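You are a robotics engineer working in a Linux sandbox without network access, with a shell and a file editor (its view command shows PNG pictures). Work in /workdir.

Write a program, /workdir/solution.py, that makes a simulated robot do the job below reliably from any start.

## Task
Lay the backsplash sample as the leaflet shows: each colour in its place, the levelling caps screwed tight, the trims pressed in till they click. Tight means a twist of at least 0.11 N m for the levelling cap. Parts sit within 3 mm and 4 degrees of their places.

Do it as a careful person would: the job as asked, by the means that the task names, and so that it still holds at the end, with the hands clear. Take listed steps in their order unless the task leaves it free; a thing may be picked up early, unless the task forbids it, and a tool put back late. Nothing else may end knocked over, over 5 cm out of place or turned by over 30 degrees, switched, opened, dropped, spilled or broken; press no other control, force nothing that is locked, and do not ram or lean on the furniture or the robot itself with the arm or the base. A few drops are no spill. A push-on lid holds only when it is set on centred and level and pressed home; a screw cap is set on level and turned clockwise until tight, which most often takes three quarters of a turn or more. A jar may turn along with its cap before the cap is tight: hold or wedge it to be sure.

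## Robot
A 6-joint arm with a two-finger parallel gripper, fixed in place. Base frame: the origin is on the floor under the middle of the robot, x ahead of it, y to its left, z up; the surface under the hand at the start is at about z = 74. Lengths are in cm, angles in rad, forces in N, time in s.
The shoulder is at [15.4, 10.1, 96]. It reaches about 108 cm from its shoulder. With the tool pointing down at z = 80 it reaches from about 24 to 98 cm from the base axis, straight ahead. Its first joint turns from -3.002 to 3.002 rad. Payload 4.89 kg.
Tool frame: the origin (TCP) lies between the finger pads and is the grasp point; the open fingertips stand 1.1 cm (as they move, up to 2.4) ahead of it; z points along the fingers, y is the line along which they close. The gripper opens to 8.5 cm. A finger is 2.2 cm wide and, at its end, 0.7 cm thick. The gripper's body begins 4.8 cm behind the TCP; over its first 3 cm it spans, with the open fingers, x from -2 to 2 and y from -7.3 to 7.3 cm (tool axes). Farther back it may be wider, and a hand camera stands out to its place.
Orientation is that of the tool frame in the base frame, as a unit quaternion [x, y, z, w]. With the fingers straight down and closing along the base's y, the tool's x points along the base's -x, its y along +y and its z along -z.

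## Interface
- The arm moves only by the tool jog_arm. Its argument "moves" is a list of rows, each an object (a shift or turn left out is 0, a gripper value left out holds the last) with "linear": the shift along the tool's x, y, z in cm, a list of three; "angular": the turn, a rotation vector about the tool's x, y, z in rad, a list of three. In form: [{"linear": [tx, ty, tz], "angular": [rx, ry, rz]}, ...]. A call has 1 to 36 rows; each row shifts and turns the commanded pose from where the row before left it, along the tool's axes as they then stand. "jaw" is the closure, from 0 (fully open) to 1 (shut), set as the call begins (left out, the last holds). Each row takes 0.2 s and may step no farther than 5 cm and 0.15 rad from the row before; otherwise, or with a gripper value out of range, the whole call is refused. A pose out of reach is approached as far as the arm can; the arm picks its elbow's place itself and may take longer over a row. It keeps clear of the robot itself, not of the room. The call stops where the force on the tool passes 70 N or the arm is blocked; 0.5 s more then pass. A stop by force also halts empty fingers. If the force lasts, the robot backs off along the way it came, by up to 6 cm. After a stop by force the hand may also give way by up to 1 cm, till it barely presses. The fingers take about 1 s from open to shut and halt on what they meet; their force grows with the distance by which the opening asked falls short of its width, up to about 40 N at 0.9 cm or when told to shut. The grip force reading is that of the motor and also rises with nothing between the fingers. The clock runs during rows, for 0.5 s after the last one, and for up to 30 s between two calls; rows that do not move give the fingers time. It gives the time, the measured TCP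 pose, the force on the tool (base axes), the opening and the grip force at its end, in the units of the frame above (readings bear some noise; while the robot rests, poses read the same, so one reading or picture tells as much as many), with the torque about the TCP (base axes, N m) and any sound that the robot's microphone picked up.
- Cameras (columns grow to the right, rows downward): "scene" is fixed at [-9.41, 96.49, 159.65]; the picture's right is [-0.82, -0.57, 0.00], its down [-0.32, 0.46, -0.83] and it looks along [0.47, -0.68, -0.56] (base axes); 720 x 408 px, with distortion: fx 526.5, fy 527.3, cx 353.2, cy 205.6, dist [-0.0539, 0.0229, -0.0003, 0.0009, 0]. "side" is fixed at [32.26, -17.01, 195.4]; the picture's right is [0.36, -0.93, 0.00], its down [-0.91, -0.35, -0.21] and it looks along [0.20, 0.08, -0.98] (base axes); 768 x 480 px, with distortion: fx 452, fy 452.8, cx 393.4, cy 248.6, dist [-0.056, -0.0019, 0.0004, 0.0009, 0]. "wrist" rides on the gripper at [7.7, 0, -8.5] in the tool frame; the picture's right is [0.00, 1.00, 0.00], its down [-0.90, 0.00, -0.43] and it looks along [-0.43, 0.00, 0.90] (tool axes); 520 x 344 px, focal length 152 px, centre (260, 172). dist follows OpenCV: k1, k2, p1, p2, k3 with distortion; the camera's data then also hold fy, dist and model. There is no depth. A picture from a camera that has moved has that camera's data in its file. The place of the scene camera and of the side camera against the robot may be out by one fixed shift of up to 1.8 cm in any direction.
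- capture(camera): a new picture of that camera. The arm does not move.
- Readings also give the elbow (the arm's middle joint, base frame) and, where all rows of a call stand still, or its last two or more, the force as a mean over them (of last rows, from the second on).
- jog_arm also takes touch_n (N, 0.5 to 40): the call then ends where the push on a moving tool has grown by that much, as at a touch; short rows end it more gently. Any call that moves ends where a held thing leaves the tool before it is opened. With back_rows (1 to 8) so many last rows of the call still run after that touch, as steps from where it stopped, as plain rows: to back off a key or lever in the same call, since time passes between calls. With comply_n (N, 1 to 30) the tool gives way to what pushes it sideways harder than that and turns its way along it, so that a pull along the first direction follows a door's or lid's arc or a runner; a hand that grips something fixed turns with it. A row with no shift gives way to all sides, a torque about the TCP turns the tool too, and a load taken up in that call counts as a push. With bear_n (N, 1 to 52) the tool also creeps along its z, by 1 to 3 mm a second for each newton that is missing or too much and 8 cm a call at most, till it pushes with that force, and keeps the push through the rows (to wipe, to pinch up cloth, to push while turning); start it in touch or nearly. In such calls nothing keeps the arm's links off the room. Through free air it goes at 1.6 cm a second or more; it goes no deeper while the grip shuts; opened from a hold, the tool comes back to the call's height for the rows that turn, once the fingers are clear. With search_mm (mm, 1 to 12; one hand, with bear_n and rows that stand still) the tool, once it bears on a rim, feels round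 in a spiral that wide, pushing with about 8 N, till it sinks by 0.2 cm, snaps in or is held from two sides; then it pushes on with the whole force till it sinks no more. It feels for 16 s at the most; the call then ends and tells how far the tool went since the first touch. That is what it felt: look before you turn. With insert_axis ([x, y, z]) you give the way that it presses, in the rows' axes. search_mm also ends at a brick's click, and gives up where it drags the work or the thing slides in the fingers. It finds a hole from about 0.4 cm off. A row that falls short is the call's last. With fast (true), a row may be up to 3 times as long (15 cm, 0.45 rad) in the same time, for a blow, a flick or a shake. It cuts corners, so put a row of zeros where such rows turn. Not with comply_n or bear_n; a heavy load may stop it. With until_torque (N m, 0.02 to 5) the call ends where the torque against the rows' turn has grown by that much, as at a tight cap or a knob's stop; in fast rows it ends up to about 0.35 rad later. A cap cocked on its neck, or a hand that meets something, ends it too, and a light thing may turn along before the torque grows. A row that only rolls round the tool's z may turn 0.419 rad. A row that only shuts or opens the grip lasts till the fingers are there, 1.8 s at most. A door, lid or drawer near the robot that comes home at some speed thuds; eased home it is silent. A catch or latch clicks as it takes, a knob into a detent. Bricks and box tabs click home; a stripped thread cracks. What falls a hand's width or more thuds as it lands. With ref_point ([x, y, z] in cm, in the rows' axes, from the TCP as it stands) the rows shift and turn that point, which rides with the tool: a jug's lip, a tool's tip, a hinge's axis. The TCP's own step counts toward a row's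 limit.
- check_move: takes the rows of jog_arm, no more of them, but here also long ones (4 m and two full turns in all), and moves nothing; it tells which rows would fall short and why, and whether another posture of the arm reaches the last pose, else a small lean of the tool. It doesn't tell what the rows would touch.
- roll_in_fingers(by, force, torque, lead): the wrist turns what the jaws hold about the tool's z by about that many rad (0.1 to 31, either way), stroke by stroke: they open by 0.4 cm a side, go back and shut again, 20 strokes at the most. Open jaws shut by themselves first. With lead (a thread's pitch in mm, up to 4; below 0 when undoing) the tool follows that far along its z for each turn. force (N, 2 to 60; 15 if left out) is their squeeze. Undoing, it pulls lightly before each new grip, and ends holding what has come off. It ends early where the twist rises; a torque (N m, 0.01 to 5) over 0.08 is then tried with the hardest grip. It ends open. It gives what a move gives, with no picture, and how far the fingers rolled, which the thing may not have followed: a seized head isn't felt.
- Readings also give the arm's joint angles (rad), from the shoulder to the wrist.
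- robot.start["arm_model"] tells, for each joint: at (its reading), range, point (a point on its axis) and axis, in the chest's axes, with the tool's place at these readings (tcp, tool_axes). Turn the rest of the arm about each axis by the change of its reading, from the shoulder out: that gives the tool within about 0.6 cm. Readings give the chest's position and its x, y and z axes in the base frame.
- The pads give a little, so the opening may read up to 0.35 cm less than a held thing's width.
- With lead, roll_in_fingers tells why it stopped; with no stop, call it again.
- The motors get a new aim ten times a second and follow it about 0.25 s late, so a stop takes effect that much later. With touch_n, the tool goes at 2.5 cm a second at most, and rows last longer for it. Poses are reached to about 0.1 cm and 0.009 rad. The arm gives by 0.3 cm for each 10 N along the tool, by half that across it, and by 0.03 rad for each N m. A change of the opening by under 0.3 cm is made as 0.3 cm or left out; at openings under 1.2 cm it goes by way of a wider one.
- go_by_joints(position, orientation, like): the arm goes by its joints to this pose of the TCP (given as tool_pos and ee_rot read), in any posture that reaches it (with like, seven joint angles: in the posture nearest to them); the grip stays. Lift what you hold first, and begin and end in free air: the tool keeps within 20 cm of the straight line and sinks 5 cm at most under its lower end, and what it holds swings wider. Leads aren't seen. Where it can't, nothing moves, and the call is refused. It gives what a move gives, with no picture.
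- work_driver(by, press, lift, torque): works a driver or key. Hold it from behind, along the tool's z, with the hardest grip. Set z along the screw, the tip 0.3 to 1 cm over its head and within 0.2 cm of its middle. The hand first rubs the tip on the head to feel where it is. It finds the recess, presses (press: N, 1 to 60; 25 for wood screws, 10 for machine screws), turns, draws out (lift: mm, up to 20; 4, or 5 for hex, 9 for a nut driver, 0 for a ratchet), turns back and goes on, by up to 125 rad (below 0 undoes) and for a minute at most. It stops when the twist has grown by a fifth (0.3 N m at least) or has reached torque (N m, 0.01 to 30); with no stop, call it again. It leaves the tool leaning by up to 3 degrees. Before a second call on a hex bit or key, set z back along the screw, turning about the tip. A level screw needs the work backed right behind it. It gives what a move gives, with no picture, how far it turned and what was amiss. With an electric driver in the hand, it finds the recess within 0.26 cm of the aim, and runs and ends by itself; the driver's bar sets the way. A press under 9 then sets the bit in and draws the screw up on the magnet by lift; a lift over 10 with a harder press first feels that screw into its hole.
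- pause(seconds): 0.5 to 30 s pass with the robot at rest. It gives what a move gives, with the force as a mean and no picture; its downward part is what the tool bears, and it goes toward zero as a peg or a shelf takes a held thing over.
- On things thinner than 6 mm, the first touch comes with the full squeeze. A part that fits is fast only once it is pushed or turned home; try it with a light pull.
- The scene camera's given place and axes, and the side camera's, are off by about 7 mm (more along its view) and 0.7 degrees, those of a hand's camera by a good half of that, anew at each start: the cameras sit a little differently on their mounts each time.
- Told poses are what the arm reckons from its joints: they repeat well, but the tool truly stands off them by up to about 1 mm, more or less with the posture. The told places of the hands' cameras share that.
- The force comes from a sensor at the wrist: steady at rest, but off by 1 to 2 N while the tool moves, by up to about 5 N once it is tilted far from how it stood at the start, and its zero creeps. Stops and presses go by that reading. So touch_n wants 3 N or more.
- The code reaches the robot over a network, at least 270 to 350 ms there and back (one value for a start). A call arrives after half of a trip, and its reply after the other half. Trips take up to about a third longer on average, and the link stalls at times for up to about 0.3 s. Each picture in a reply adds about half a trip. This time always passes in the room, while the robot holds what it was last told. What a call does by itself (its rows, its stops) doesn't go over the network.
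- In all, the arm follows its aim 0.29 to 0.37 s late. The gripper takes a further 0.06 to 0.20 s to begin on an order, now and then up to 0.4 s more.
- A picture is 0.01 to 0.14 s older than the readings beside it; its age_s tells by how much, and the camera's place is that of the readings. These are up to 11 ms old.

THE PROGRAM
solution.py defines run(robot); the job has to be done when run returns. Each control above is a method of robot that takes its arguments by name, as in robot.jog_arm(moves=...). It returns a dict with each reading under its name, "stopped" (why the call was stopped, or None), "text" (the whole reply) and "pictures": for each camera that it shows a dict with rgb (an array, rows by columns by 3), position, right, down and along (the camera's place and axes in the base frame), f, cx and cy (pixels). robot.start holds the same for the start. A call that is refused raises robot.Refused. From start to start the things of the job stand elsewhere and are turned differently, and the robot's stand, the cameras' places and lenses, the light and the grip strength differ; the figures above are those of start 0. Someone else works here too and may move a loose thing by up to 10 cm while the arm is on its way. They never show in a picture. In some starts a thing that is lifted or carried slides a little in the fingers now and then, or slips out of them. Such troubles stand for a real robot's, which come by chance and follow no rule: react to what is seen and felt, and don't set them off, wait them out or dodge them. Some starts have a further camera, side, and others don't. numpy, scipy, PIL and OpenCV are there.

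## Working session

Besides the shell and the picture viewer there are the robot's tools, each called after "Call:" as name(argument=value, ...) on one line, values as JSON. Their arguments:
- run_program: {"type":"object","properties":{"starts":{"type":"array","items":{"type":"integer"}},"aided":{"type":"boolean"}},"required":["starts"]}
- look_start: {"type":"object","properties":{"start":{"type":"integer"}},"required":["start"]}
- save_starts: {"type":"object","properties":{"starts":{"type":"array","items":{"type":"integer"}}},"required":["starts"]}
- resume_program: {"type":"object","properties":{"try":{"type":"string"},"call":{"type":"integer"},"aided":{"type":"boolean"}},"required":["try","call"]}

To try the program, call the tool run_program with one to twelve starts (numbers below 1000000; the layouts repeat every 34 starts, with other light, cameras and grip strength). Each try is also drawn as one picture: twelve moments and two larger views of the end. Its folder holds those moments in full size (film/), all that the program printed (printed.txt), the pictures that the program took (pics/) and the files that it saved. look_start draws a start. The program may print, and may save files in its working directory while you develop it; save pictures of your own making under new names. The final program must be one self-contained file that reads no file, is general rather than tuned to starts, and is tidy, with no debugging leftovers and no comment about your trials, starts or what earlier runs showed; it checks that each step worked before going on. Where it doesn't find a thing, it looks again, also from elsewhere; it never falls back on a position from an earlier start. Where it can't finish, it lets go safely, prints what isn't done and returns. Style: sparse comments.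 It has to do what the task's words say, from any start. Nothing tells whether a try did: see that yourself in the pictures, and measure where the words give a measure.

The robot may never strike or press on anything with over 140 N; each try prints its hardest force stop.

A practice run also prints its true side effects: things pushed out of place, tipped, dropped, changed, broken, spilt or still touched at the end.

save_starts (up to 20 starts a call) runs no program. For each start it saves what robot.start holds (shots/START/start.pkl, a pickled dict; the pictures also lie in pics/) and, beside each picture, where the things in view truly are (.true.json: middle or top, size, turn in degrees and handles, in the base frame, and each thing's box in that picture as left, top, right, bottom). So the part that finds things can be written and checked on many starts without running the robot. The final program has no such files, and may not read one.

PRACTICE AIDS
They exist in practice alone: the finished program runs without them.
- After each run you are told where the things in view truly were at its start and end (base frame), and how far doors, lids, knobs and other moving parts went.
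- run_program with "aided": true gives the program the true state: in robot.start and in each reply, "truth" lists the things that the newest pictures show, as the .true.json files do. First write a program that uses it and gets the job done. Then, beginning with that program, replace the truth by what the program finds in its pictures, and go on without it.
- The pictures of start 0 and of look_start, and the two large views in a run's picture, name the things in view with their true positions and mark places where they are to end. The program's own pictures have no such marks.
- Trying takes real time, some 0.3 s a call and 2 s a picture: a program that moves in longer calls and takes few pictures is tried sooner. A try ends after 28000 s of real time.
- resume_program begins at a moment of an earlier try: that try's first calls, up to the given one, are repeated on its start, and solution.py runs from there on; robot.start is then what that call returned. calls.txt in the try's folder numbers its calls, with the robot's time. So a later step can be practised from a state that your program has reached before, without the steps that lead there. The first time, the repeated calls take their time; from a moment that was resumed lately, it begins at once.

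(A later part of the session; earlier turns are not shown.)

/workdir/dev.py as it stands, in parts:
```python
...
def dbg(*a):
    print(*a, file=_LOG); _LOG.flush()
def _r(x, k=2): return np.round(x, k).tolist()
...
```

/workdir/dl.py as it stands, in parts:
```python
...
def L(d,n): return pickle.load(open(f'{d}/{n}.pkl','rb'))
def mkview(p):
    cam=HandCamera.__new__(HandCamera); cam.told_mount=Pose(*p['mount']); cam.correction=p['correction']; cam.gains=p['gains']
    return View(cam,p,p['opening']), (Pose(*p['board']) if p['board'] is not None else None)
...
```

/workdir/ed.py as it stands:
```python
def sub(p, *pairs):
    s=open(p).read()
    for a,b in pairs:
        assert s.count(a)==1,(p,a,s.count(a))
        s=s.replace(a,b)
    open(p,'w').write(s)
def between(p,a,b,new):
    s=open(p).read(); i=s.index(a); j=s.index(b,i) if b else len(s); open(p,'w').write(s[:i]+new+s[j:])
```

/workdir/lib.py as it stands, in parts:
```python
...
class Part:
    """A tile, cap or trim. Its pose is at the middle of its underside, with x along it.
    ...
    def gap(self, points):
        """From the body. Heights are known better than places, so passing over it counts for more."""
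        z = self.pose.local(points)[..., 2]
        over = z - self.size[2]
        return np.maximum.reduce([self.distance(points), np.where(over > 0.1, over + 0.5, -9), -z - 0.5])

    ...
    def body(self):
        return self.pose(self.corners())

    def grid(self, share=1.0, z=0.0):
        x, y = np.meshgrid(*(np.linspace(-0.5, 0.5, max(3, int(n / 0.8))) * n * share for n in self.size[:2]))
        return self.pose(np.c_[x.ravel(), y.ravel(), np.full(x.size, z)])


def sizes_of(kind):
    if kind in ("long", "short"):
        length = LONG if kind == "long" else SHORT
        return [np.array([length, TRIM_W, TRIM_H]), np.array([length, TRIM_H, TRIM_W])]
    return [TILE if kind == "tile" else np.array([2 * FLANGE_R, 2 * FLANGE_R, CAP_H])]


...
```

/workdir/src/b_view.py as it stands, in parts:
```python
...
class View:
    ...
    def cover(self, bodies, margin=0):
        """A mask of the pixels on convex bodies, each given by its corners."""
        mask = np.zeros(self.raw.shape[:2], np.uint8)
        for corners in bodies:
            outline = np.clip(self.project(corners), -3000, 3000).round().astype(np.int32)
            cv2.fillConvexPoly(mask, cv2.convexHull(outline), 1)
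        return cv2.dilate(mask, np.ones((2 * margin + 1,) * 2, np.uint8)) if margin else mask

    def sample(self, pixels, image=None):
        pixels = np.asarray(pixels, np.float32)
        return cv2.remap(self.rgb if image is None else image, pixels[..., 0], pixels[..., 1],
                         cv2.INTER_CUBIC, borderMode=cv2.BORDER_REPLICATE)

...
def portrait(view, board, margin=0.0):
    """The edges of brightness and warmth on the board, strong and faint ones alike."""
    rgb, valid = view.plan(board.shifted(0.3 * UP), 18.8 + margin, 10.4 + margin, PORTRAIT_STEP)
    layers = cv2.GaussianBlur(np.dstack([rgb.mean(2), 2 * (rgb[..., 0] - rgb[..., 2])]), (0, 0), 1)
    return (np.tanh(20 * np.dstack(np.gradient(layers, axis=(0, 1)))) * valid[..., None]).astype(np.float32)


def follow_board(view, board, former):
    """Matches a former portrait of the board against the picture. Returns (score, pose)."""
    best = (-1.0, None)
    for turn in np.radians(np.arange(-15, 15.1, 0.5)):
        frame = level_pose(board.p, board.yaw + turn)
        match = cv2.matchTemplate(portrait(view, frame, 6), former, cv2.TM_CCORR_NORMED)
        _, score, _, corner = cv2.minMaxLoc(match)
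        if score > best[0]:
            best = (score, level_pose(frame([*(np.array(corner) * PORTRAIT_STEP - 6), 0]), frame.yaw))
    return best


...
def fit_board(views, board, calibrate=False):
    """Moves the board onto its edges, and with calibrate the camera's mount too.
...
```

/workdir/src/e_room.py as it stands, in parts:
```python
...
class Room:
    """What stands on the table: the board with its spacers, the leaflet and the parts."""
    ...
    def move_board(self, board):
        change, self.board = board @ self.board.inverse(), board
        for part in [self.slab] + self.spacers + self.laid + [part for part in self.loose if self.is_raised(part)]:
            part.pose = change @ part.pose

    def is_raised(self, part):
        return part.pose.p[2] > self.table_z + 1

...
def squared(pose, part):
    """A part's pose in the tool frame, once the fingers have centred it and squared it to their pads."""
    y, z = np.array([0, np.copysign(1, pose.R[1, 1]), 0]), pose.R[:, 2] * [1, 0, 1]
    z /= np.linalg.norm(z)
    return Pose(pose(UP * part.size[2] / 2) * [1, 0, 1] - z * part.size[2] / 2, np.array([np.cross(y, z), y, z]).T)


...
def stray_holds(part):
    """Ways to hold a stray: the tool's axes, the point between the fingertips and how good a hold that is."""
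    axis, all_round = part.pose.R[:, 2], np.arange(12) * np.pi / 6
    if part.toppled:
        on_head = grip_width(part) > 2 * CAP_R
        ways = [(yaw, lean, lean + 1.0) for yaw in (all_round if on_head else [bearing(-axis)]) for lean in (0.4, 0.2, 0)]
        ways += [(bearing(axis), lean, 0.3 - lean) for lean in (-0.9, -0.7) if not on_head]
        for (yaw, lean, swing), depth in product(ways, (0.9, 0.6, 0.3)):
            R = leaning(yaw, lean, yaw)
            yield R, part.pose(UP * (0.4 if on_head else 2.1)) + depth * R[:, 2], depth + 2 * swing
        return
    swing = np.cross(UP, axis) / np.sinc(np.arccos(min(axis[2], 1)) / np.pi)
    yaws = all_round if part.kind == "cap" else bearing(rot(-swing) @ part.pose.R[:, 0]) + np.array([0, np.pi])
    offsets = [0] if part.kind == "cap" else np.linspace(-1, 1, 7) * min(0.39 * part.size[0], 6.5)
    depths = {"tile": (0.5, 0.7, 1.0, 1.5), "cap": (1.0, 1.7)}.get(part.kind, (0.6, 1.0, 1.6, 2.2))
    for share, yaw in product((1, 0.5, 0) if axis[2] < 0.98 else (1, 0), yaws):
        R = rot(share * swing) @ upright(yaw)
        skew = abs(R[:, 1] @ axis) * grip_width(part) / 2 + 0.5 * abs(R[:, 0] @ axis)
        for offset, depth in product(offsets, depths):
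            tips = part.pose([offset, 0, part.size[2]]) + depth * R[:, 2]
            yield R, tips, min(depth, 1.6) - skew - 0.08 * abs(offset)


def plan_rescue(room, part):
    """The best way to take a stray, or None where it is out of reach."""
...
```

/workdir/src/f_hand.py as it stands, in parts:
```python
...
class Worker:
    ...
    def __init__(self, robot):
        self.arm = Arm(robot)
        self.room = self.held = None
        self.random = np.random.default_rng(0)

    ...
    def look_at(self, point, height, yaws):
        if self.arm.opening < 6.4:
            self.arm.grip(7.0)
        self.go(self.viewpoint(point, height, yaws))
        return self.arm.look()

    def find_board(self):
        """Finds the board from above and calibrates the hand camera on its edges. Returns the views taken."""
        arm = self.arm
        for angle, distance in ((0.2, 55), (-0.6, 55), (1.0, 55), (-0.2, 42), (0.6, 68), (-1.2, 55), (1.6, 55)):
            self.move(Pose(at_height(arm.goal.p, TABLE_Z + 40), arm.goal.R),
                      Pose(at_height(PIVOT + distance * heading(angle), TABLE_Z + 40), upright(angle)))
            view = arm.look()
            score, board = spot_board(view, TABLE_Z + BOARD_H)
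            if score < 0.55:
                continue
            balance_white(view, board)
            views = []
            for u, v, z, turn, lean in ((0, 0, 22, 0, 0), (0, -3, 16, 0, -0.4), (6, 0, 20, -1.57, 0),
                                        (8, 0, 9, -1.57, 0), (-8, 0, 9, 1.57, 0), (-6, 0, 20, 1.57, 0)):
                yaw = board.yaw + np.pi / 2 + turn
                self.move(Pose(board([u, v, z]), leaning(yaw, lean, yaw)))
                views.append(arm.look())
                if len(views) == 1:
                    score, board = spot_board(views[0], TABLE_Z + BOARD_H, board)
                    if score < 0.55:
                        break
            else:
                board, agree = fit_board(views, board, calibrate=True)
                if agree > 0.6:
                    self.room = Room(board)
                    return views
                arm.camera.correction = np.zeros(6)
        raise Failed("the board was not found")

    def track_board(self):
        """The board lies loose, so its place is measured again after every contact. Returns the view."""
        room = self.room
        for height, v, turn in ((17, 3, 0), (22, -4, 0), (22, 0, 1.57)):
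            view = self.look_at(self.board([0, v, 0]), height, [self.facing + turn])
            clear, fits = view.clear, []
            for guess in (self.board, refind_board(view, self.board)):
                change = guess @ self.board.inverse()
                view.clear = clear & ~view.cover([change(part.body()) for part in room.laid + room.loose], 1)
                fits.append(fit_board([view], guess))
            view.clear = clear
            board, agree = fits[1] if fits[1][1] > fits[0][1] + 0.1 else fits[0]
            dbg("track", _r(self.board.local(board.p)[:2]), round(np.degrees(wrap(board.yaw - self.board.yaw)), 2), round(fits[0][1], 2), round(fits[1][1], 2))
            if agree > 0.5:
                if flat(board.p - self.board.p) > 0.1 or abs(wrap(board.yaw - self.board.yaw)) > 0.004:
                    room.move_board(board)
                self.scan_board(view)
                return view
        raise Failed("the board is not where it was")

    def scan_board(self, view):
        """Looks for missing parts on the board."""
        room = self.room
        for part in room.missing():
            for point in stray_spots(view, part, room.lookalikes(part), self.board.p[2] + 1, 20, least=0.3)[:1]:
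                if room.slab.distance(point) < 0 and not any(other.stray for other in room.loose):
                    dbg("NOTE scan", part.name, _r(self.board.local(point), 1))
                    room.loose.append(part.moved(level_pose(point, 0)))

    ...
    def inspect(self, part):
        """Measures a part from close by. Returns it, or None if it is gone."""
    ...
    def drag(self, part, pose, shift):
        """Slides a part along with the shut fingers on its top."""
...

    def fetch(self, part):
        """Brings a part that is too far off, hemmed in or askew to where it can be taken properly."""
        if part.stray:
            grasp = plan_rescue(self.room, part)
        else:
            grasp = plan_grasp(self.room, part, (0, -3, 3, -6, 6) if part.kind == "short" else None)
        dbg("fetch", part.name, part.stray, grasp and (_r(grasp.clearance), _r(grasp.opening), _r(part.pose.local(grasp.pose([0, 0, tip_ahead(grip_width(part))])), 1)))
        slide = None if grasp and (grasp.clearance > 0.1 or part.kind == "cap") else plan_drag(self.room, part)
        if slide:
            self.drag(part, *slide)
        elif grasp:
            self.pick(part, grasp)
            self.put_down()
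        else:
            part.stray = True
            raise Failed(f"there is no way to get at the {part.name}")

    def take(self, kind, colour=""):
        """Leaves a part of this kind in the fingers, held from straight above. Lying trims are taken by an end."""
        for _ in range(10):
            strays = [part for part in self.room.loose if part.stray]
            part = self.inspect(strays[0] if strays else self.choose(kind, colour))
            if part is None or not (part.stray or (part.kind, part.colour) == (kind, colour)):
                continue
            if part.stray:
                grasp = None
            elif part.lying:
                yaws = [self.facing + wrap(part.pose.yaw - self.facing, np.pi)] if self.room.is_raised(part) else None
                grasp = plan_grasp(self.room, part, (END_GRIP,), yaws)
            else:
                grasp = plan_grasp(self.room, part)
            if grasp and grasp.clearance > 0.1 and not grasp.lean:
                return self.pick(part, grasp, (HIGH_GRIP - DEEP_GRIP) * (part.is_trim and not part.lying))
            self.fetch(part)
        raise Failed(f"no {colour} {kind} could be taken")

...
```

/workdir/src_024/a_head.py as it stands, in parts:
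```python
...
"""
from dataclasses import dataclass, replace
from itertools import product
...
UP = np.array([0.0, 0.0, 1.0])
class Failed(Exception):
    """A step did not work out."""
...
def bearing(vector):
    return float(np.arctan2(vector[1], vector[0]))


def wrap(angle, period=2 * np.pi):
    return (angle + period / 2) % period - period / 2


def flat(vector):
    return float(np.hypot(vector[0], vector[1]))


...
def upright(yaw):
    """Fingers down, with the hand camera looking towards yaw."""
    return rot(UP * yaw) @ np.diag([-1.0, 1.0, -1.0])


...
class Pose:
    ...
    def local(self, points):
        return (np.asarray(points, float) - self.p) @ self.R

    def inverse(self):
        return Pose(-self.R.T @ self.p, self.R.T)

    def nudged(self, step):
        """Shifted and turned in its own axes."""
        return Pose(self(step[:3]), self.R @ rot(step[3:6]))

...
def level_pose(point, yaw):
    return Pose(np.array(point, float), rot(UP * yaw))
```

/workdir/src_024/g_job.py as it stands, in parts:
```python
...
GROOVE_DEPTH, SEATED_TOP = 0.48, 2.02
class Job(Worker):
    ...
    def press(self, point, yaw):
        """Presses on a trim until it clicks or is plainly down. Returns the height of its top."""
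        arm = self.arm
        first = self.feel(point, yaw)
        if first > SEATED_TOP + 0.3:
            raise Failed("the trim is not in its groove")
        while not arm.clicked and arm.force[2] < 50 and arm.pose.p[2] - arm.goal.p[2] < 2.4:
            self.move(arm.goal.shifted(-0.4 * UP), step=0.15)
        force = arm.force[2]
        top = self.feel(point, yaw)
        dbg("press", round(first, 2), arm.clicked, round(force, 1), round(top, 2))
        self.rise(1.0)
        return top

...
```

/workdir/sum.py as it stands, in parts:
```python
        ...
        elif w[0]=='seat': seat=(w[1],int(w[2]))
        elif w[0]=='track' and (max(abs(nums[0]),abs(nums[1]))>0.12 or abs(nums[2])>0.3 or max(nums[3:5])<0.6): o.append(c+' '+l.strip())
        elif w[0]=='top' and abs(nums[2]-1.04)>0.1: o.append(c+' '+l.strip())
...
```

```bash
cd /workdir && python3 - <<'E'
from ed import *
sub('src/b_view.py',("portrait(view, frame, 6)","portrait(view, frame, 10)"),("PORTRAIT_STEP - 6)","PORTRAIT_STEP - 10)"))
between('src/f_hand.py','    def track_board','    def scan_board','''    def track_board(self):
        """The board lies loose, so its place is measured again after every contact. Returns the view."""
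        room, parts = self.room, self.room.laid + self.room.loose
        for height, v, turn in ((17, 3, 0), (22, -4, 0), (22, 0, 1.57)):
            view = self.look_at(self.board([0, v, 0]), height, [self.facing + turn])
            score, board = follow_board(view, self.board, self.portrait)
            if score > 0.45:
                break
        else:
            raise Failed("the board is not where it was")
        agree = 0
        # With all three trims on it, too little of the rim shows to do better.
        if sum(part.is_trim and room.is_raised(part) for part in parts) < 3:
            change = board @ self.board.inverse()
            hidden = view.cover([change(part.body()) for part in parts], 1)
            fit, agree = fit_board([view.without(hidden)], board)
            board = fit if agree > 0.5 else board
        dbg("track", _r(self.board.local(board.p)[:2]), round(np.degrees(wrap(board.yaw - self.board.yaw)), 2), round(score, 2), round(agree, 2))
        if flat(board.p - self.board.p) > 0.1 or abs(wrap(board.yaw - self.board.yaw)) > 0.004:
            room.move_board(board)
        self.portrait = portrait(view, self.board)
        self.scan_board(view)
        return view

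''')
sub('src/b_view.py',('''    def sample(self, pixels''','''    def without(self, mask):
        view = copy(self)
        view.clear = self.clear & ~mask
        return view

    def sample(self, pixels'''))
sub('src/a_head.py',("from dataclasses","from copy import copy\nfrom dataclasses"))
sub('src/f_hand.py',("self.room = self.held = None","self.room = self.portrait = self.held = None"),
("                    self.room = Room(board)\n","                    self.room, self.portrait = Room(board), portrait(views[0], board)\n"),
("if agree > 0.6:\n                    self.room","if agree > 0.65:\n                    self.room"),
('''        if slide:
            self.drag(part, *slide)
        elif grasp:
''','''        neighbours = [other for other in self.room.loose if other is not part and not other.stray
                      and other.gap(part.grid(z=0.3)).min() < 2]
        if slide:
            self.drag(part, *slide)
        elif neighbours and make_room and not (grasp and grasp.clearance > 0):
            other = self.inspect(neighbours[self.random.integers(len(neighbours))])
            if other:
                self.fetch(other, make_room=False)
        elif grasp:
'''),
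("def fetch(self, part):","def fetch(self, part, make_room=True):"),
('''            self.fetch(part)
        raise''','''            near_board = self.room.slab.gap(part.grid()).min() < 3
            self.fetch(part)
            if near_board:
                self.track_board()
        raise'''))
sub('src/e_room.py',('''depth + 2 * swing
        return
''','''depth + 2 * swing
        for turn in () if on_head else (-np.pi / 2, np.pi / 2):
            yield upright(bearing(axis) + turn), part.centre - 0.7 * UP, 1.9
        return
'''))
sub('src/g_job.py',("if first > SEATED_TOP + 0.3:","if not SEATED_TOP - 0.25 < first < SEATED_TOP + 0.3:"))
sub('sum.py',("max(nums[3:5])<0.6","nums[3]<0.6 or 0<nums[4]<0.6"))
E
./build.sh dev.py; python3 - <<'E'
from dl import *
d='runs/026_start2'; s=L(d,'s64'); p=L(d,'p64'); v,b=mkview(p); room=Room(b)
k,size,pp,R,col=s['found']; cap=Part(k,size,Pose(pp,R),col,True)
room.loose=[cap,Part('short',sizes_of('short')[0],level_pose([71.1,30.8,74],np.radians(133)))]
g=plan_rescue(room,cap); print(g.opening,g.clearance,g.cost,np.round(g.pose.R[:,1]@cap.pose.R[:,2],2))
print(squared(g.pose.inverse()@cap.pose,cap).R.round(2))
room.loose=[cap]; g=plan_rescue(room,cap); print(g.opening,g.clearance,g.cost,np.round(g.pose.R[:,1]@cap.pose.R[:,2],2))
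v,b=mkview(L(d,'p15')); F=portrait(v,b); t0=time.time(); s,g=follow_board(v,b.nudged([7,-6,0,0,0,0.1]),F); print(s,b.local(g.p),g.yaw-b.yaw,time.time()-t0)
print(fit_board([v.without(v.cover([],1))],g)[1])
E
```

```text
5.3 0.7413502978529909 -3.348939855908943 0.96
[[ 1.  0.  0.]
 [ 0.  1.  0.]
 [-0.  0.  1.]]
5.3 0.6174724451907707 -4.982380463399123 0.0
0.9767010807991028 [-0.02398509 -0.02809633  0.        ] 0.004006891140311941 0.8463447093963623
0.875
```

Call:
run_program(starts=[8,10,12,17,19,20,22,24,26,29,3,13], aided=true)

```text
start 8: the program ran to its end; ended at 1508 s after 502 calls; force stops 0; side effects: none; picture: runs/027_start8/film.png
truly, at the start (base frame, cm): backsplash tile middle [18.8, 68.9, 74.5], turned -123.0 degrees; backsplash tile middle [10.9, 78.3, 74.5], turned -101.0 degrees; backsplash tile middle [3.4, 93.3, 74.5], turned -126.0 degrees; backsplash tile middle [63.6, 29.1, 74.5], turned -141.0 degrees; backsplash tile middle [11.2, 47.1, 74.5], turned -178.0 degrees; backsplash tile middle [-9.7, 70.8, 74.5], turned 148.0 degrees; backsplash tile middle [26.6, 84.3, 74.5], turned 5.0 degrees; backsplash tile middle [53.4, 30.8, 74.5], turned 35.0 degrees; backsplash tile middle [70.7, 10.4, 74.5], turned -129.0 degrees; levelling cap middle [75.8, 21.3, 75.3], turned -178.0 degrees; levelling cap middle [26.5, 31.0, 75.3], turned 60.0 degrees; levelling cap middle [30.9, 23.4, 75.3], turned 117.0 degrees; levelling cap middle [76.1, 50.0, 75.3], turned 12.0 degrees; long trim middle [49.9, 60.2, 75.2], turned -51.0 degrees; short trim middle [68.4, 36.7, 75.2], turned 45.0 degrees; short trim middle [70.2, 42.5, 75.2], turned 32.0 degrees
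truly, at the end (base frame, cm): backsplash tile middle [33.5, 62.4, 76.5], turned -45.0 degrees; backsplash tile middle [40.9, 55.0, 76.5], turned -45.0 degrees; backsplash tile middle [25.9, 54.8, 76.5], turned -45.0 degrees; backsplash tile middle [29.7, 58.6, 76.5], turned -45.0 degrees; backsplash tile middle [37.1, 51.2, 76.5], turned 135.0 degrees; backsplash tile middle [33.2, 47.4, 76.5], turned 135.0 degrees; backsplash tile middle [48.3, 47.7, 76.5], turned -45.0 degrees; backsplash tile middle [44.5, 43.8, 76.5], turned -45.0 degrees; backsplash tile middle [40.6, 40.1, 76.5], turned 135.0 degrees; levelling cap middle [31.5, 53.0, 78.3], turned -76.0 degrees; levelling cap middle [35.3, 56.9, 78.3], turned 123.0 degrees; levelling cap middle [42.7, 49.5, 78.3], turned 14.0 degrees; levelling cap middle [38.9, 45.7, 78.3], turned -86.0 degrees; long trim middle [43.4, 57.5, 76.8], turned -45.0 degrees; short trim middle [25.5, 62.8, 76.8], turned 135.0 degrees; short trim middle [48.7, 39.7, 76.8], turned -45.0 degrees

start 10: the program ran to its end; ended at 1625 s after 575 calls; force stops 0; side effects: none; picture: runs/027_start10/film.png
truly, at the start (base frame, cm): backsplash tile middle [60.4, 60.3, 74.5], turned -16.0 degrees; backsplash tile middle [75.4, 33.9, 74.5], turned -21.0 degrees; backsplash tile middle [44.5, 37.1, 74.5], turned -9.0 degrees; backsplash tile middle [56.3, -23.8, 74.5], turned -8.0 degrees; backsplash tile middle [59.2, 39.4, 74.5], turned 9.0 degrees; backsplash tile middle [78.9, 54.2, 74.5], turned -116.0 degrees; backsplash tile middle [72.0, 43.8, 74.5], turned 9.0 degrees; backsplash tile middle [58.7, -13.2, 74.5], turned -4.0 degrees; backsplash tile middle [39.5, -21.0, 74.5], turned 23.0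 degrees; levelling cap middle [65.7, -20.8, 75.3], turned -85.0 degrees; levelling cap middle [67.0, -40.0, 75.3], turned 131.0 degrees; levelling cap middle [64.4, -32.1, 75.3], turned -87.0 degrees; levelling cap middle [76.8, -33.1, 75.3], turned -109.0 degrees; long trim middle [77.8, -3.5, 75.2], turned -90.0 degrees; short trim middle [72.8, -21.3, 75.2], turned 0.0 degrees; short trim middle [90.0, -17.6, 74.7], turned 43.0 degrees
truly, at the end (base frame, cm): backsplash tile middle [67.8, 20.5, 76.5], turned 90.0 degrees; backsplash tile middle [57.0, -0.4, 76.5], turned -90.0 degrees; backsplash tile middle [68.0, -0.4, 76.5], turned -90.0 degrees; backsplash tile middle [62.4, 20.5, 76.5], turned 90.0 degrees; backsplash tile middle [62.5, 10.1, 76.5], turned -90.0 degrees; backsplash tile middle [57.0, 10.1, 76.5], turned -90.0 degrees; backsplash tile middle [56.9, 20.5, 76.5], turned 90.0 degrees; backsplash tile middle [62.6, -0.3, 76.5], turned -90.0 degrees; backsplash tile middle [67.8, 10.1, 76.5], turned -90.0 degrees; levelling cap middle [65.1, 15.3, 78.3], turned 19.0 degrees; levelling cap middle [59.7, 15.2, 78.3], turned -124.0 degrees; levelling cap middle [65.2, 4.9, 78.3], turned -159.0 degrees; levelling cap middle [59.8, 4.8, 78.3], turned 171.0 degrees; long trim middle [71.3, 10.1, 76.8], turned -90.0 degrees; short trim middle [62.4, 26.4, 76.8], turned 90.0 degrees; short trim middle [62.6, -6.3, 76.8], turned -90.0 degrees

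start 12: the program ran to its end; ended at 2222 s after 813 calls; force stops 0; side effects: none; picture: runs/027_start12/film.png
truly, at the start (base frame, cm): backsplash tile middle [39.3, 55.2, 74.5], turned 54.0 degrees; backsplash tile middle [78.9, 43.9, 74.5], turned -101.0 degrees; backsplash tile middle [73.0, 69.1, 74.5], turned 88.0 degrees; backsplash tile middle [80.1, -34.1, 74.5], turned 160.0 degrees; backsplash tile middle [59.8, 53.7, 74.5], turned -83.0 degrees; backsplash tile middle [61.8, 71.1, 74.5], turned 38.0 degrees; backsplash tile middle [74.7, 56.1, 74.5], turned 157.0 degrees; backsplash tile middle [62.8, -5.1, 74.5], turned 159.0 degrees; backsplash tile middle [65.1, -25.1, 74.5], turned -114.0 degrees; levelling cap middle [45.4, -27.2, 75.3], turned -178.0 degrees; levelling cap middle [64.7, -13.9, 75.3], turned -116.0 degrees; levelling cap middle [86.4, -22.4, 75.3], turned 86.0 degrees; levelling cap middle [52.2, -9.3, 75.3], turned 31.0 degrees; long trim middle [78.1, 19.8, 75.2], turned -88.0 degrees; short trim middle [73.1, -9.4, 74.7], turned 167.0 degrees; short trim middle [84.9, -11.0, 75.2], turned 37.0 degrees
truly, at the end (base frame, cm): backsplash tile middle [57.2, 20.0, 76.5], turned 90.0 degrees; backsplash tile middle [57.1, 9.6, 76.5], turned -90.0 degrees; backsplash tile middle [57.1, 30.4, 76.5], turned 90.0 degrees; backsplash tile middle [68.0, 20.0, 76.5], turned -90.0 degrees; backsplash tile middle [62.5, 20.1, 76.5], turned -90.0 degrees; backsplash tile middle [68.0, 30.4, 76.5], turned 90.0 degrees; backsplash tile middle [68.0, 9.6, 76.5], turned 90.0 degrees; backsplash tile middle [62.5, 9.6, 76.5], turned 90.0 degrees; backsplash tile middle [62.6, 30.5, 76.5], turned -90.0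 degrees; levelling cap middle [59.9, 25.2, 78.3], turned -55.0 degrees; levelling cap middle [65.3, 14.8, 78.3], turned 172.0 degrees; levelling cap middle [59.9, 14.8, 78.3], turned 5.0 degrees; levelling cap middle [65.3, 25.2, 78.3], turned 137.0 degrees; long trim middle [71.4, 20.0, 76.8], turned -90.0 degrees; short trim middle [62.6, 36.4, 76.8], turned -90.0 degrees; short trim middle [62.6, 3.7, 76.8], turned -90.0 degrees

start 17: the program ran to its end; ended at 1801 s after 650 calls; force stops 0; side effects: none; picture: runs/027_start17/film.png
truly, at the start (base frame, cm): backsplash tile middle [88.1, 43.6, 74.5], turned -112.0 degrees; backsplash tile middle [82.5, 61.7, 74.5], turned 64.0 degrees; backsplash tile middle [67.9, 51.1, 74.5], turned 8.0 degrees; backsplash tile middle [52.7, -26.8, 74.5], turned -19.0 degrees; backsplash tile middle [58.1, 40.1, 74.5], turned 27.0 degrees; backsplash tile middle [54.8, 53.2, 74.5], turned -60.0 degrees; backsplash tile middle [71.1, 37.6, 74.5], turned -40.0 degrees; backsplash tile middle [54.7, -16.9, 74.5], turned 0.0 degrees; backsplash tile middle [62.8, -36.8, 74.5], turned 26.0 degrees; levelling cap middle [45.5, 2.0, 75.3], turned 109.0 degrees; levelling cap middle [80.5, -7.7, 75.3], turned 149.0 degrees; levelling cap middle [48.1, -10.6, 75.3], turned 99.0 degrees; levelling cap middle [63.8, -25.8, 75.3], turned 132.0 degrees; long trim middle [80.0, 15.5, 75.2], turned 90.0 degrees; short trim middle [74.8, -24.4, 75.2], turned -5.0 degrees; short trim middle [88.8, -25.3, 74.7], turned -140.0 degrees
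truly, at the end (base frame, cm): backsplash tile middle [57.0, 10.0, 76.5], turned -90.0 degrees; backsplash tile middle [57.0, -0.5, 76.5], turned -90.0 degrees; backsplash tile middle [67.8, -0.5, 76.5], turned -90.0 degrees; backsplash tile middle [62.5, 20.3, 76.5], turned 90.0 degrees; backsplash tile middle [62.6, 10.0, 76.5], turned -90.0 degrees; backsplash tile middle [67.9, 20.4, 76.5], turned -90.0 degrees; backsplash tile middle [57.1, 20.4, 76.5], turned 90.0 degrees; backsplash tile middle [62.5, -0.5, 76.5], turned -90.0 degrees; backsplash tile middle [67.9, 10.0, 76.5], turned 90.0 degrees; levelling cap middle [65.2, 15.2, 78.3], turned -174.0 degrees; levelling cap middle [59.8, 4.8, 78.3], turned 51.0 degrees; levelling cap middle [65.2, 4.8, 78.3], turned 29.0 degrees; levelling cap middle [59.8, 15.2, 78.3], turned -121.0 degrees; long trim middle [71.4, 10.0, 76.8], turned 90.0 degrees; short trim middle [62.5, -6.4, 76.8], turned 90.0 degrees; short trim middle [62.6, 26.3, 76.8], turned 90.0 degrees

start 19: the program ran to its end; ended at 1921 s after 693 calls; force stops 0; side effects: none; picture: runs/027_start19/film.png
truly, at the start (base frame, cm): backsplash tile middle [42.1, 58.0, 74.5], turned -98.0 degrees; backsplash tile middle [72.8, 59.7, 74.5], turned -116.0 degrees; backsplash tile middle [59.9, 62.9, 74.5], turned -144.0 degrees; backsplash tile middle [76.0, -6.8, 74.5], turned 169.0 degrees; backsplash tile middle [55.0, 52.4, 74.5], turned 18.0 degrees; backsplash tile middle [66.2, 78.1, 74.5], turned -179.0 degrees; backsplash tile middle [86.5, 54.8, 74.5], turned 81.0 degrees; backsplash tile middle [49.8, -2.2, 74.5], turned 6.0 degrees; backsplash tile middle [71.6, -20.2, 74.5], turned 62.0 degrees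; levelling cap middle [72.4, 0.3, 75.3], turned 96.0 degrees; levelling cap middle [48.9, -15.7, 75.3], turned -174.0 degrees; levelling cap middle [53.7, -28.6, 75.3], turned -169.0 degrees; levelling cap middle [55.5, -9.9, 75.3], turned -174.0 degrees; long trim middle [81.4, 22.1, 75.2], turned -99.0 degrees; short trim middle [81.6, -24.2, 74.7], turned 16.0 degrees; short trim middle [90.7, -4.6, 74.7], turned 27.0 degrees
truly, at the end (base frame, cm): backsplash tile middle [67.9, 35.4, 76.5], turned -90.0 degrees; backsplash tile middle [57.0, 14.5, 76.5], turned -90.0 degrees; backsplash tile middle [68.0, 14.5, 76.5], turned -90.0 degrees; backsplash tile middle [62.5, 35.4, 76.5], turned -90.0 degrees; backsplash tile middle [62.5, 24.9, 76.5], turned 90.0 degrees; backsplash tile middle [57.1, 24.9, 76.5], turned -90.0 degrees; backsplash tile middle [57.0, 35.4, 76.5], turned 90.0 degrees; backsplash tile middle [62.5, 14.6, 76.5], turned 90.0 degrees; backsplash tile middle [67.9, 25.0, 76.5], turned 90.0 degrees; levelling cap middle [59.8, 19.8, 78.3], turned 177.0 degrees; levelling cap middle [65.2, 30.2, 78.3], turned -69.0 degrees; levelling cap middle [59.8, 30.2, 78.3], turned -68.0 degrees; levelling cap middle [65.2, 19.8, 78.3], turned -69.0 degrees; long trim middle [71.4, 25.0, 76.8], turned -90.0 degrees; short trim middle [62.5, 41.3, 76.8], turned -90.0 degrees; short trim middle [62.6, 8.6, 76.8], turned 90.0 degrees

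start 20: the program ran to its end; ended at 1688 s after 594 calls; force stops 0; side effects: none; picture: runs/027_start20/film.png
truly, at the start (base frame, cm): backsplash tile middle [13.0, 62.1, 74.5], turned -129.0 degrees; backsplash tile middle [36.4, 70.8, 74.5], turned 32.0 degrees; backsplash tile middle [28.2, 92.4, 74.5], turned -127.0 degrees; backsplash tile middle [60.7, 11.9, 74.5], turned 31.0 degrees; backsplash tile middle [21.3, 57.8, 74.5], turned -120.0 degrees; backsplash tile middle [11.9, 78.9, 74.5], turned 6.0 degrees; backsplash tile middle [22.1, 73.2, 74.5], turned 70.0 degrees; backsplash tile middle [50.5, 16.0, 74.5], turned 38.0 degrees; backsplash tile middle [78.0, 4.5, 74.5], turned -161.0 degrees; levelling cap middle [68.8, 33.3, 75.3], turned -167.0 degrees; levelling cap middle [88.8, 14.9, 75.3], turned 172.0 degrees; levelling cap middle [69.9, 20.0, 75.3], turned -137.0 degrees; levelling cap middle [76.8, 28.8, 75.3], turned 175.0 degrees; long trim middle [57.3, 55.9, 75.2], turned -45.0 degrees; short trim middle [90.6, 29.0, 74.7], turned -22.0 degrees; short trim middle [82.2, 43.7, 74.7], turned -9.0 degrees
truly, at the end (base frame, cm): backsplash tile middle [40.7, 55.5, 76.5], turned -45.0 degrees; backsplash tile middle [47.9, 48.1, 76.5], turned -45.0 degrees; backsplash tile middle [32.9, 47.8, 76.5], turned -45.0 degrees; backsplash tile middle [36.8, 51.6, 76.5], turned 135.0 degrees; backsplash tile middle [44.2, 44.3, 76.5], turned 135.0 degrees; backsplash tile middle [40.3, 40.5, 76.5], turned -45.0 degrees; backsplash tile middle [55.4, 40.7, 76.5], turned -45.0 degrees; backsplash tile middle [51.5, 36.9, 76.5], turned -45.0 degrees; backsplash tile middle [47.7, 33.1, 76.5], turned 135.0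 degrees; levelling cap middle [49.7, 42.5, 78.3], turned 113.0 degrees; levelling cap middle [45.9, 38.7, 78.3], turned 113.0 degrees; levelling cap middle [42.4, 49.8, 78.3], turned 143.0 degrees; levelling cap middle [38.6, 46.0, 78.3], turned 97.0 degrees; long trim middle [50.4, 50.5, 76.8], turned -45.0 degrees; short trim middle [55.7, 32.7, 76.8], turned 135.0 degrees; short trim middle [32.6, 55.8, 76.8], turned 135.0 degrees

start 22: the program ran to its end; ended at 2056 s after 766 calls; force stops 0; side effects: none; picture: runs/027_start22/film.png
truly, at the start (base frame, cm): backsplash tile middle [36.0, 43.7, 74.5], turned 47.0 degrees; backsplash tile middle [70.7, 39.6, 74.5], turned -106.0 degrees; backsplash tile middle [80.4, 56.7, 74.5], turned -27.0 degrees; backsplash tile middle [58.1, -24.0, 74.5], turned -2.0 degrees; backsplash tile middle [37.7, 26.8, 74.5], turned -128.0 degrees; backsplash tile middle [53.9, 62.6, 74.5], turned 28.0 degrees; backsplash tile middle [82.2, 42.5, 74.5], turned 69.0 degrees; backsplash tile middle [51.3, -14.8, 74.5], turned 15.0 degrees; backsplash tile middle [57.2, -31.5, 74.5], turned 1.0 degrees; levelling cap middle [69.3, -13.6, 75.3], turned -32.0 degrees; levelling cap middle [41.0, -21.5, 75.3], turned 48.0 degrees; levelling cap middle [82.7, -5.7, 75.3], turned 122.0 degrees; levelling cap middle [44.8, -32.7, 75.3], turned 91.0 degrees; long trim middle [76.6, 9.6, 75.2], turned -93.0 degrees; short trim middle [71.2, -24.7, 75.2], turned 36.0 degrees; short trim middle [69.7, -42.0, 74.7], turned 92.0 degrees
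truly, at the end (base frame, cm): backsplash tile middle [57.3, 10.2, 76.5], turned 90.0 degrees; backsplash tile middle [57.3, -0.2, 76.5], turned 90.0 degrees; backsplash tile middle [57.3, 20.7, 76.5], turned 90.0 degrees; backsplash tile middle [62.7, 20.7, 76.5], turned 89.0 degrees; backsplash tile middle [62.7, 10.2, 76.5], turned -90.0 degrees; backsplash tile middle [68.0, 20.7, 76.5], turned 90.0 degrees; backsplash tile middle [68.1, -0.2, 76.5], turned -90.0 degrees; backsplash tile middle [62.7, -0.2, 76.5], turned -90.0 degrees; backsplash tile middle [68.1, 10.2, 76.5], turned -90.0 degrees; levelling cap middle [59.9, 15.3, 78.3], turned 67.0 degrees; levelling cap middle [65.3, 15.3, 78.3], turned -79.0 degrees; levelling cap middle [59.9, 4.9, 78.3], turned -37.0 degrees; levelling cap middle [65.3, 4.9, 78.3], turned 34.0 degrees; long trim middle [71.5, 10.1, 76.8], turned -90.0 degrees; short trim middle [62.6, -6.2, 76.8], turned 90.0 degrees; short trim middle [62.6, 26.5, 76.8], turned -90.0 degrees

start 24: the program ran to its end; ended at 1697 s after 610 calls; force stops 0; side effects: none; picture: runs/027_start24/film.png
truly, at the start (base frame, cm): backsplash tile middle [56.7, 42.5, 74.5], turned 29.0 degrees; backsplash tile middle [69.4, 37.7, 74.5], turned -19.0 degrees; backsplash tile middle [62.3, 58.5, 74.5], turned 45.0 degrees; backsplash tile middle [48.1, -24.6, 74.5], turned -8.0 degrees; backsplash tile middle [43.0, 58.2, 74.5], turned -108.0 degrees; backsplash tile middle [84.3, 45.6, 74.5], turned -136.0 degrees; backsplash tile middle [69.5, 47.1, 74.5], turned -172.0 degrees; backsplash tile middle [57.9, -14.4, 74.5], turned -16.0 degrees; backsplash tile middle [47.7, -37.2, 74.5], turned -53.0 degrees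; levelling cap middle [41.5, -4.1, 75.3], turned -138.0 degrees; levelling cap middle [69.3, -34.2, 75.3], turned 120.0 degrees; levelling cap middle [59.1, -22.2, 75.3], turned 80.0 degrees; levelling cap middle [57.3, -37.3, 75.3], turned 166.0 degrees; long trim middle [79.9, 11.7, 75.2], turned -104.0 degrees; short trim middle [75.1, -20.8, 74.7], turned 3.0 degrees; short trim middle [94.8, -19.8, 74.7], turned 42.0 degrees
truly, at the end (base frame, cm): backsplash tile middle [68.1, 20.4, 76.5], turned 90.0 degrees; backsplash tile middle [57.0, -0.4, 76.5], turned -90.0 degrees; backsplash tile middle [68.0, -0.5, 76.5], turned -90.0 degrees; backsplash tile middle [62.6, 20.5, 76.5], turned 90.0 degrees; backsplash tile middle [57.1, 20.5, 76.5], turned -90.0 degrees; backsplash tile middle [57.1, 10.0, 76.5], turned -90.0 degrees; backsplash tile middle [62.6, 10.1, 76.5], turned 90.0 degrees; backsplash tile middle [62.6, -0.4, 76.5], turned -90.0 degrees; backsplash tile middle [68.1, 10.0, 76.5], turned -90.0 degrees; levelling cap middle [65.3, 15.2, 78.3], turned -58.0 degrees; levelling cap middle [59.9, 4.8, 78.3], turned 38.0 degrees; levelling cap middle [65.3, 4.8, 78.3], turned 3.0 degrees; levelling cap middle [59.9, 15.2, 78.3], turned 113.0 degrees; long trim middle [71.4, 10.0, 76.8], turned -90.0 degrees; short trim middle [62.6, 26.4, 76.8], turned -90.0 degrees; short trim middle [62.6, -6.3, 76.8], turned -90.0 degrees

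start 26: the program ran to its end; ended at 1952 s after 714 calls; force stops 0; side effects: none; picture: runs/027_start26/film.png
truly, at the start (base frame, cm): backsplash tile middle [19.6, 61.5, 74.5], turned 74.0 degrees; backsplash tile middle [32.3, 66.5, 74.5], turned 41.0 degrees; backsplash tile middle [20.6, 80.7, 74.5], turned 45.0 degrees; backsplash tile middle [68.3, 21.2, 74.5], turned 38.0 degrees; backsplash tile middle [32.1, 79.4, 74.5], turned -153.0 degrees; backsplash tile middle [9.3, 73.5, 74.5], turned 60.0 degrees; backsplash tile middle [6.4, 86.2, 74.5], turned -101.0 degrees; backsplash tile middle [63.7, 28.5, 74.5], turned 38.0 degrees; backsplash tile middle [58.1, 11.5, 74.5], turned -129.0 degrees; levelling cap middle [71.4, 13.9, 75.3], turned -137.0 degrees; levelling cap middle [80.0, 15.4, 75.3], turned -14.0 degrees; levelling cap middle [73.7, 0.8, 75.3], turned 63.0 degrees; levelling cap middle [84.2, 38.1, 75.3], turned 8.0 degrees; long trim middle [56.0, 52.7, 75.2], turned -45.0 degrees; short trim middle [77.0, 27.3, 75.2], turned 38.0 degrees; short trim middle [84.2, 29.6, 74.7], turned -138.0 degrees
truly, at the end (base frame, cm): backsplash tile middle [51.6, 36.8, 76.5], turned -45.0 degrees; backsplash tile middle [47.7, 32.9, 76.5], turned -45.0 degrees; backsplash tile middle [44.2, 44.2, 76.5], turned -45.0 degrees; backsplash tile middle [36.8, 51.6, 76.5], turned 135.0 degrees; backsplash tile middle [55.3, 40.6, 76.5], turned 135.0 degrees; backsplash tile middle [40.2, 40.3, 76.5], turned -45.0 degrees; backsplash tile middle [32.9, 47.7, 76.5], turned -45.0 degrees; backsplash tile middle [40.6, 55.4, 76.5], turned 135.0 degrees; backsplash tile middle [48.0, 48.0, 76.5], turned 135.0 degrees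; levelling cap middle [42.4, 49.8, 78.3], turned 143.0 degrees; levelling cap middle [38.6, 46.0, 78.3], turned -85.0 degrees; levelling cap middle [49.7, 42.4, 78.3], turned 9.0 degrees; levelling cap middle [45.9, 38.6, 78.3], turned -71.0 degrees; long trim middle [50.4, 50.4, 76.8], turned -45.0 degrees; short trim middle [55.7, 32.6, 76.8], turned 135.0 degrees; short trim middle [32.6, 55.8, 76.8], turned 135.0 degrees

start 29: the program ran to its end; ended at 2065 s after 780 calls; force stops 0; side effects: none; picture: runs/027_start29/film.png
truly, at the start (base frame, cm): backsplash tile middle [43.1, 44.5, 74.5], turned 114.0 degrees; backsplash tile middle [71.2, 27.4, 74.5], turned 61.0 degrees; backsplash tile middle [77.5, 41.9, 74.5], turned 12.0 degrees; backsplash tile middle [57.2, -33.8, 74.5], turned 5.0 degrees; backsplash tile middle [53.1, 26.5, 74.5], turned 24.0 degrees; backsplash tile middle [53.2, 47.1, 74.5], turned -95.0 degrees; backsplash tile middle [73.9, 54.5, 74.5], turned -178.0 degrees; backsplash tile middle [45.1, -11.4, 74.5], turned 29.0 degrees; backsplash tile middle [62.6, -48.5, 74.5], turned 117.0 degrees; levelling cap middle [48.2, -34.5, 75.3], turned -9.0 degrees; levelling cap middle [95.8, -24.5, 75.3], turned -83.0 degrees; levelling cap middle [68.6, -27.7, 75.3], turned -156.0 degrees; levelling cap middle [77.6, -24.1, 75.3], turned 104.0 degrees; long trim middle [77.0, -2.1, 75.2], turned -89.0 degrees; short trim middle [74.3, -34.5, 74.7], turned 89.0 degrees; short trim middle [81.3, -49.0, 74.7], turned 41.0 degrees
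truly, at the end (base frame, cm): backsplash tile middle [57.2, 0.1, 76.5], turned -90.0 degrees; backsplash tile middle [68.0, 0.2, 76.5], turned -90.0 degrees; backsplash tile middle [68.1, -10.3, 76.5], turned -90.0 degrees; backsplash tile middle [62.6, 10.6, 76.5], turned -90.0 degrees; backsplash tile middle [62.6, 0.2, 76.5], turned -90.0 degrees; backsplash tile middle [68.0, 10.6, 76.5], turned -90.0 degrees; backsplash tile middle [57.3, 10.5, 76.5], turned 90.0 degrees; backsplash tile middle [62.7, -10.3, 76.5], turned -90.0 degrees; backsplash tile middle [57.2, -10.3, 76.5], turned 90.0 degrees; levelling cap middle [65.3, 5.3, 78.3], turned -120.0 degrees; levelling cap middle [59.9, -5.1, 78.3], turned -158.0 degrees; levelling cap middle [65.3, -5.1, 78.3], turned 125.0 degrees; levelling cap middle [59.9, 5.3, 78.3], turned 30.0 degrees; long trim middle [71.4, 0.1, 76.8], turned -90.0 degrees; short trim middle [62.6, 16.4, 76.8], turned -90.0 degrees; short trim middle [62.6, -16.2, 76.8], turned -90.0 degrees

start 3: the program ran to its end; ended at 1490 s after 511 calls; force stops 0; side effects: none; picture: runs/027_start3/film.png
truly, at the start (base frame, cm): backsplash tile middle [17.0, 66.2, 74.5], turned 44.0 degrees; backsplash tile middle [31.3, 79.9, 74.5], turned -120.0 degrees; backsplash tile middle [20.6, 80.7, 74.5], turned 45.0 degrees; backsplash tile middle [84.5, 15.2, 74.5], turned 67.0 degrees; backsplash tile middle [16.9, 35.4, 74.5], turned -132.0 degrees; backsplash tile middle [5.1, 60.8, 74.5], turned -45.0 degrees; backsplash tile middle [7.3, 87.7, 74.5], turned 29.0 degrees; backsplash tile middle [63.4, 21.1, 74.5], turned 125.0 degrees; backsplash tile middle [57.4, 6.1, 74.5], turned 166.0 degrees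; levelling cap middle [71.5, 45.9, 75.3], turned -68.0 degrees; levelling cap middle [87.2, 36.2, 75.3], turned -24.0 degrees; levelling cap middle [73.9, 6.8, 75.3], turned -26.0 degrees; levelling cap middle [90.5, 26.4, 75.3], turned -164.0 degrees; long trim middle [50.6, 60.3, 75.2], turned -41.0 degrees; short trim middle [70.5, 26.1, 75.2], turned 45.0 degrees; short trim middle [73.7, 30.6, 75.2], turned 57.0 degrees
truly, at the end (base frame, cm): backsplash tile middle [40.5, 55.4, 76.5], turned 135.0 degrees; backsplash tile middle [47.9, 48.0, 76.5], turned 135.0 degrees; backsplash tile middle [55.3, 40.6, 76.5], turned -45.0 degrees; backsplash tile middle [47.6, 32.9, 76.5], turned -45.0 degrees; backsplash tile middle [44.1, 44.2, 76.5], turned 135.0 degrees; backsplash tile middle [40.3, 40.4, 76.5], turned 135.0 degrees; backsplash tile middle [32.9, 47.9, 76.5], turned 135.0 degrees; backsplash tile middle [51.5, 36.9, 76.5], turned 135.0 degrees; backsplash tile middle [36.7, 51.6, 76.5], turned 135.0 degrees; levelling cap middle [49.7, 42.4, 78.3], turned -167.0 degrees; levelling cap middle [38.6, 46.0, 78.3], turned -101.0 degrees; levelling cap middle [42.4, 49.8, 78.3], turned -82.0 degrees; levelling cap middle [45.9, 38.6, 78.3], turned 126.0 degrees; long trim middle [50.4, 50.5, 76.8], turned -45.0 degrees; short trim middle [32.6, 55.8, 76.8], turned 135.0 degrees; short trim middle [55.7, 32.7, 76.8], turned 135.0 degrees

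start 13: the program ran to its end; ended at 1800 s after 622 calls; force stops 0; side effects: none; picture: runs/027_start13/film.png
truly, at the start (base frame, cm): backsplash tile middle [59.4, 50.3, 74.5], turned -18.0 degrees; backsplash tile middle [73.2, 44.2, 74.5], turned 1.0 degrees; backsplash tile middle [70.4, 69.9, 74.5], turned 118.0 degrees; backsplash tile middle [53.3, -13.5, 74.5], turned -8.0 degrees; backsplash tile middle [46.9, 55.5, 74.5], turned 61.0 degrees; backsplash tile middle [57.2, 68.3, 74.5], turned -85.0 degrees; backsplash tile middle [73.6, 53.4, 74.5], turned 142.0 degrees; backsplash tile middle [45.9, 4.1, 74.5], turned -10.0 degrees; backsplash tile middle [54.0, -31.6, 74.5], turned -20.0 degrees; levelling cap middle [88.7, -12.5, 75.3], turned -81.0 degrees; levelling cap middle [82.8, -1.9, 75.3], turned 33.0 degrees; levelling cap middle [77.3, -33.6, 75.3], turned -15.0 degrees; levelling cap middle [68.5, -31.3, 75.3], turned -99.0 degrees; long trim middle [77.8, 22.6, 75.2], turned 88.0 degrees; short trim middle [74.7, -12.9, 74.7], turned -171.0 degrees; short trim middle [98.0, 2.4, 74.7], turned 76.0 degrees
truly, at the end (base frame, cm): backsplash tile middle [67.8, 30.5, 76.5], turned 90.0 degrees; backsplash tile middle [57.0, 9.6, 76.5], turned -90.0 degrees; backsplash tile middle [57.0, 30.5, 76.5], turned 90.0 degrees; backsplash tile middle [62.4, 30.5, 76.5], turned 90.0 degrees; backsplash tile middle [62.5, 20.0, 76.5], turned 90.0 degrees; backsplash tile middle [57.0, 20.0, 76.5], turned -90.0 degrees; backsplash tile middle [67.9, 9.5, 76.5], turned 90.0 degrees; backsplash tile middle [62.5, 9.6, 76.5], turned -90.0 degrees; backsplash tile middle [67.9, 20.0, 76.5], turned 90.0 degrees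; levelling cap middle [59.8, 14.8, 78.3], turned -1.0 degrees; levelling cap middle [59.8, 25.2, 78.3], turned -113.0 degrees; levelling cap middle [65.2, 14.8, 78.3], turned -91.0 degrees; levelling cap middle [65.2, 25.2, 78.3], turned 2.0 degrees; long trim middle [71.3, 20.1, 76.8], turned 90.0 degrees; short trim middle [62.4, 36.4, 76.8], turned 90.0 degrees; short trim middle [62.5, 3.7, 76.8], turned -90.0 degrees
```

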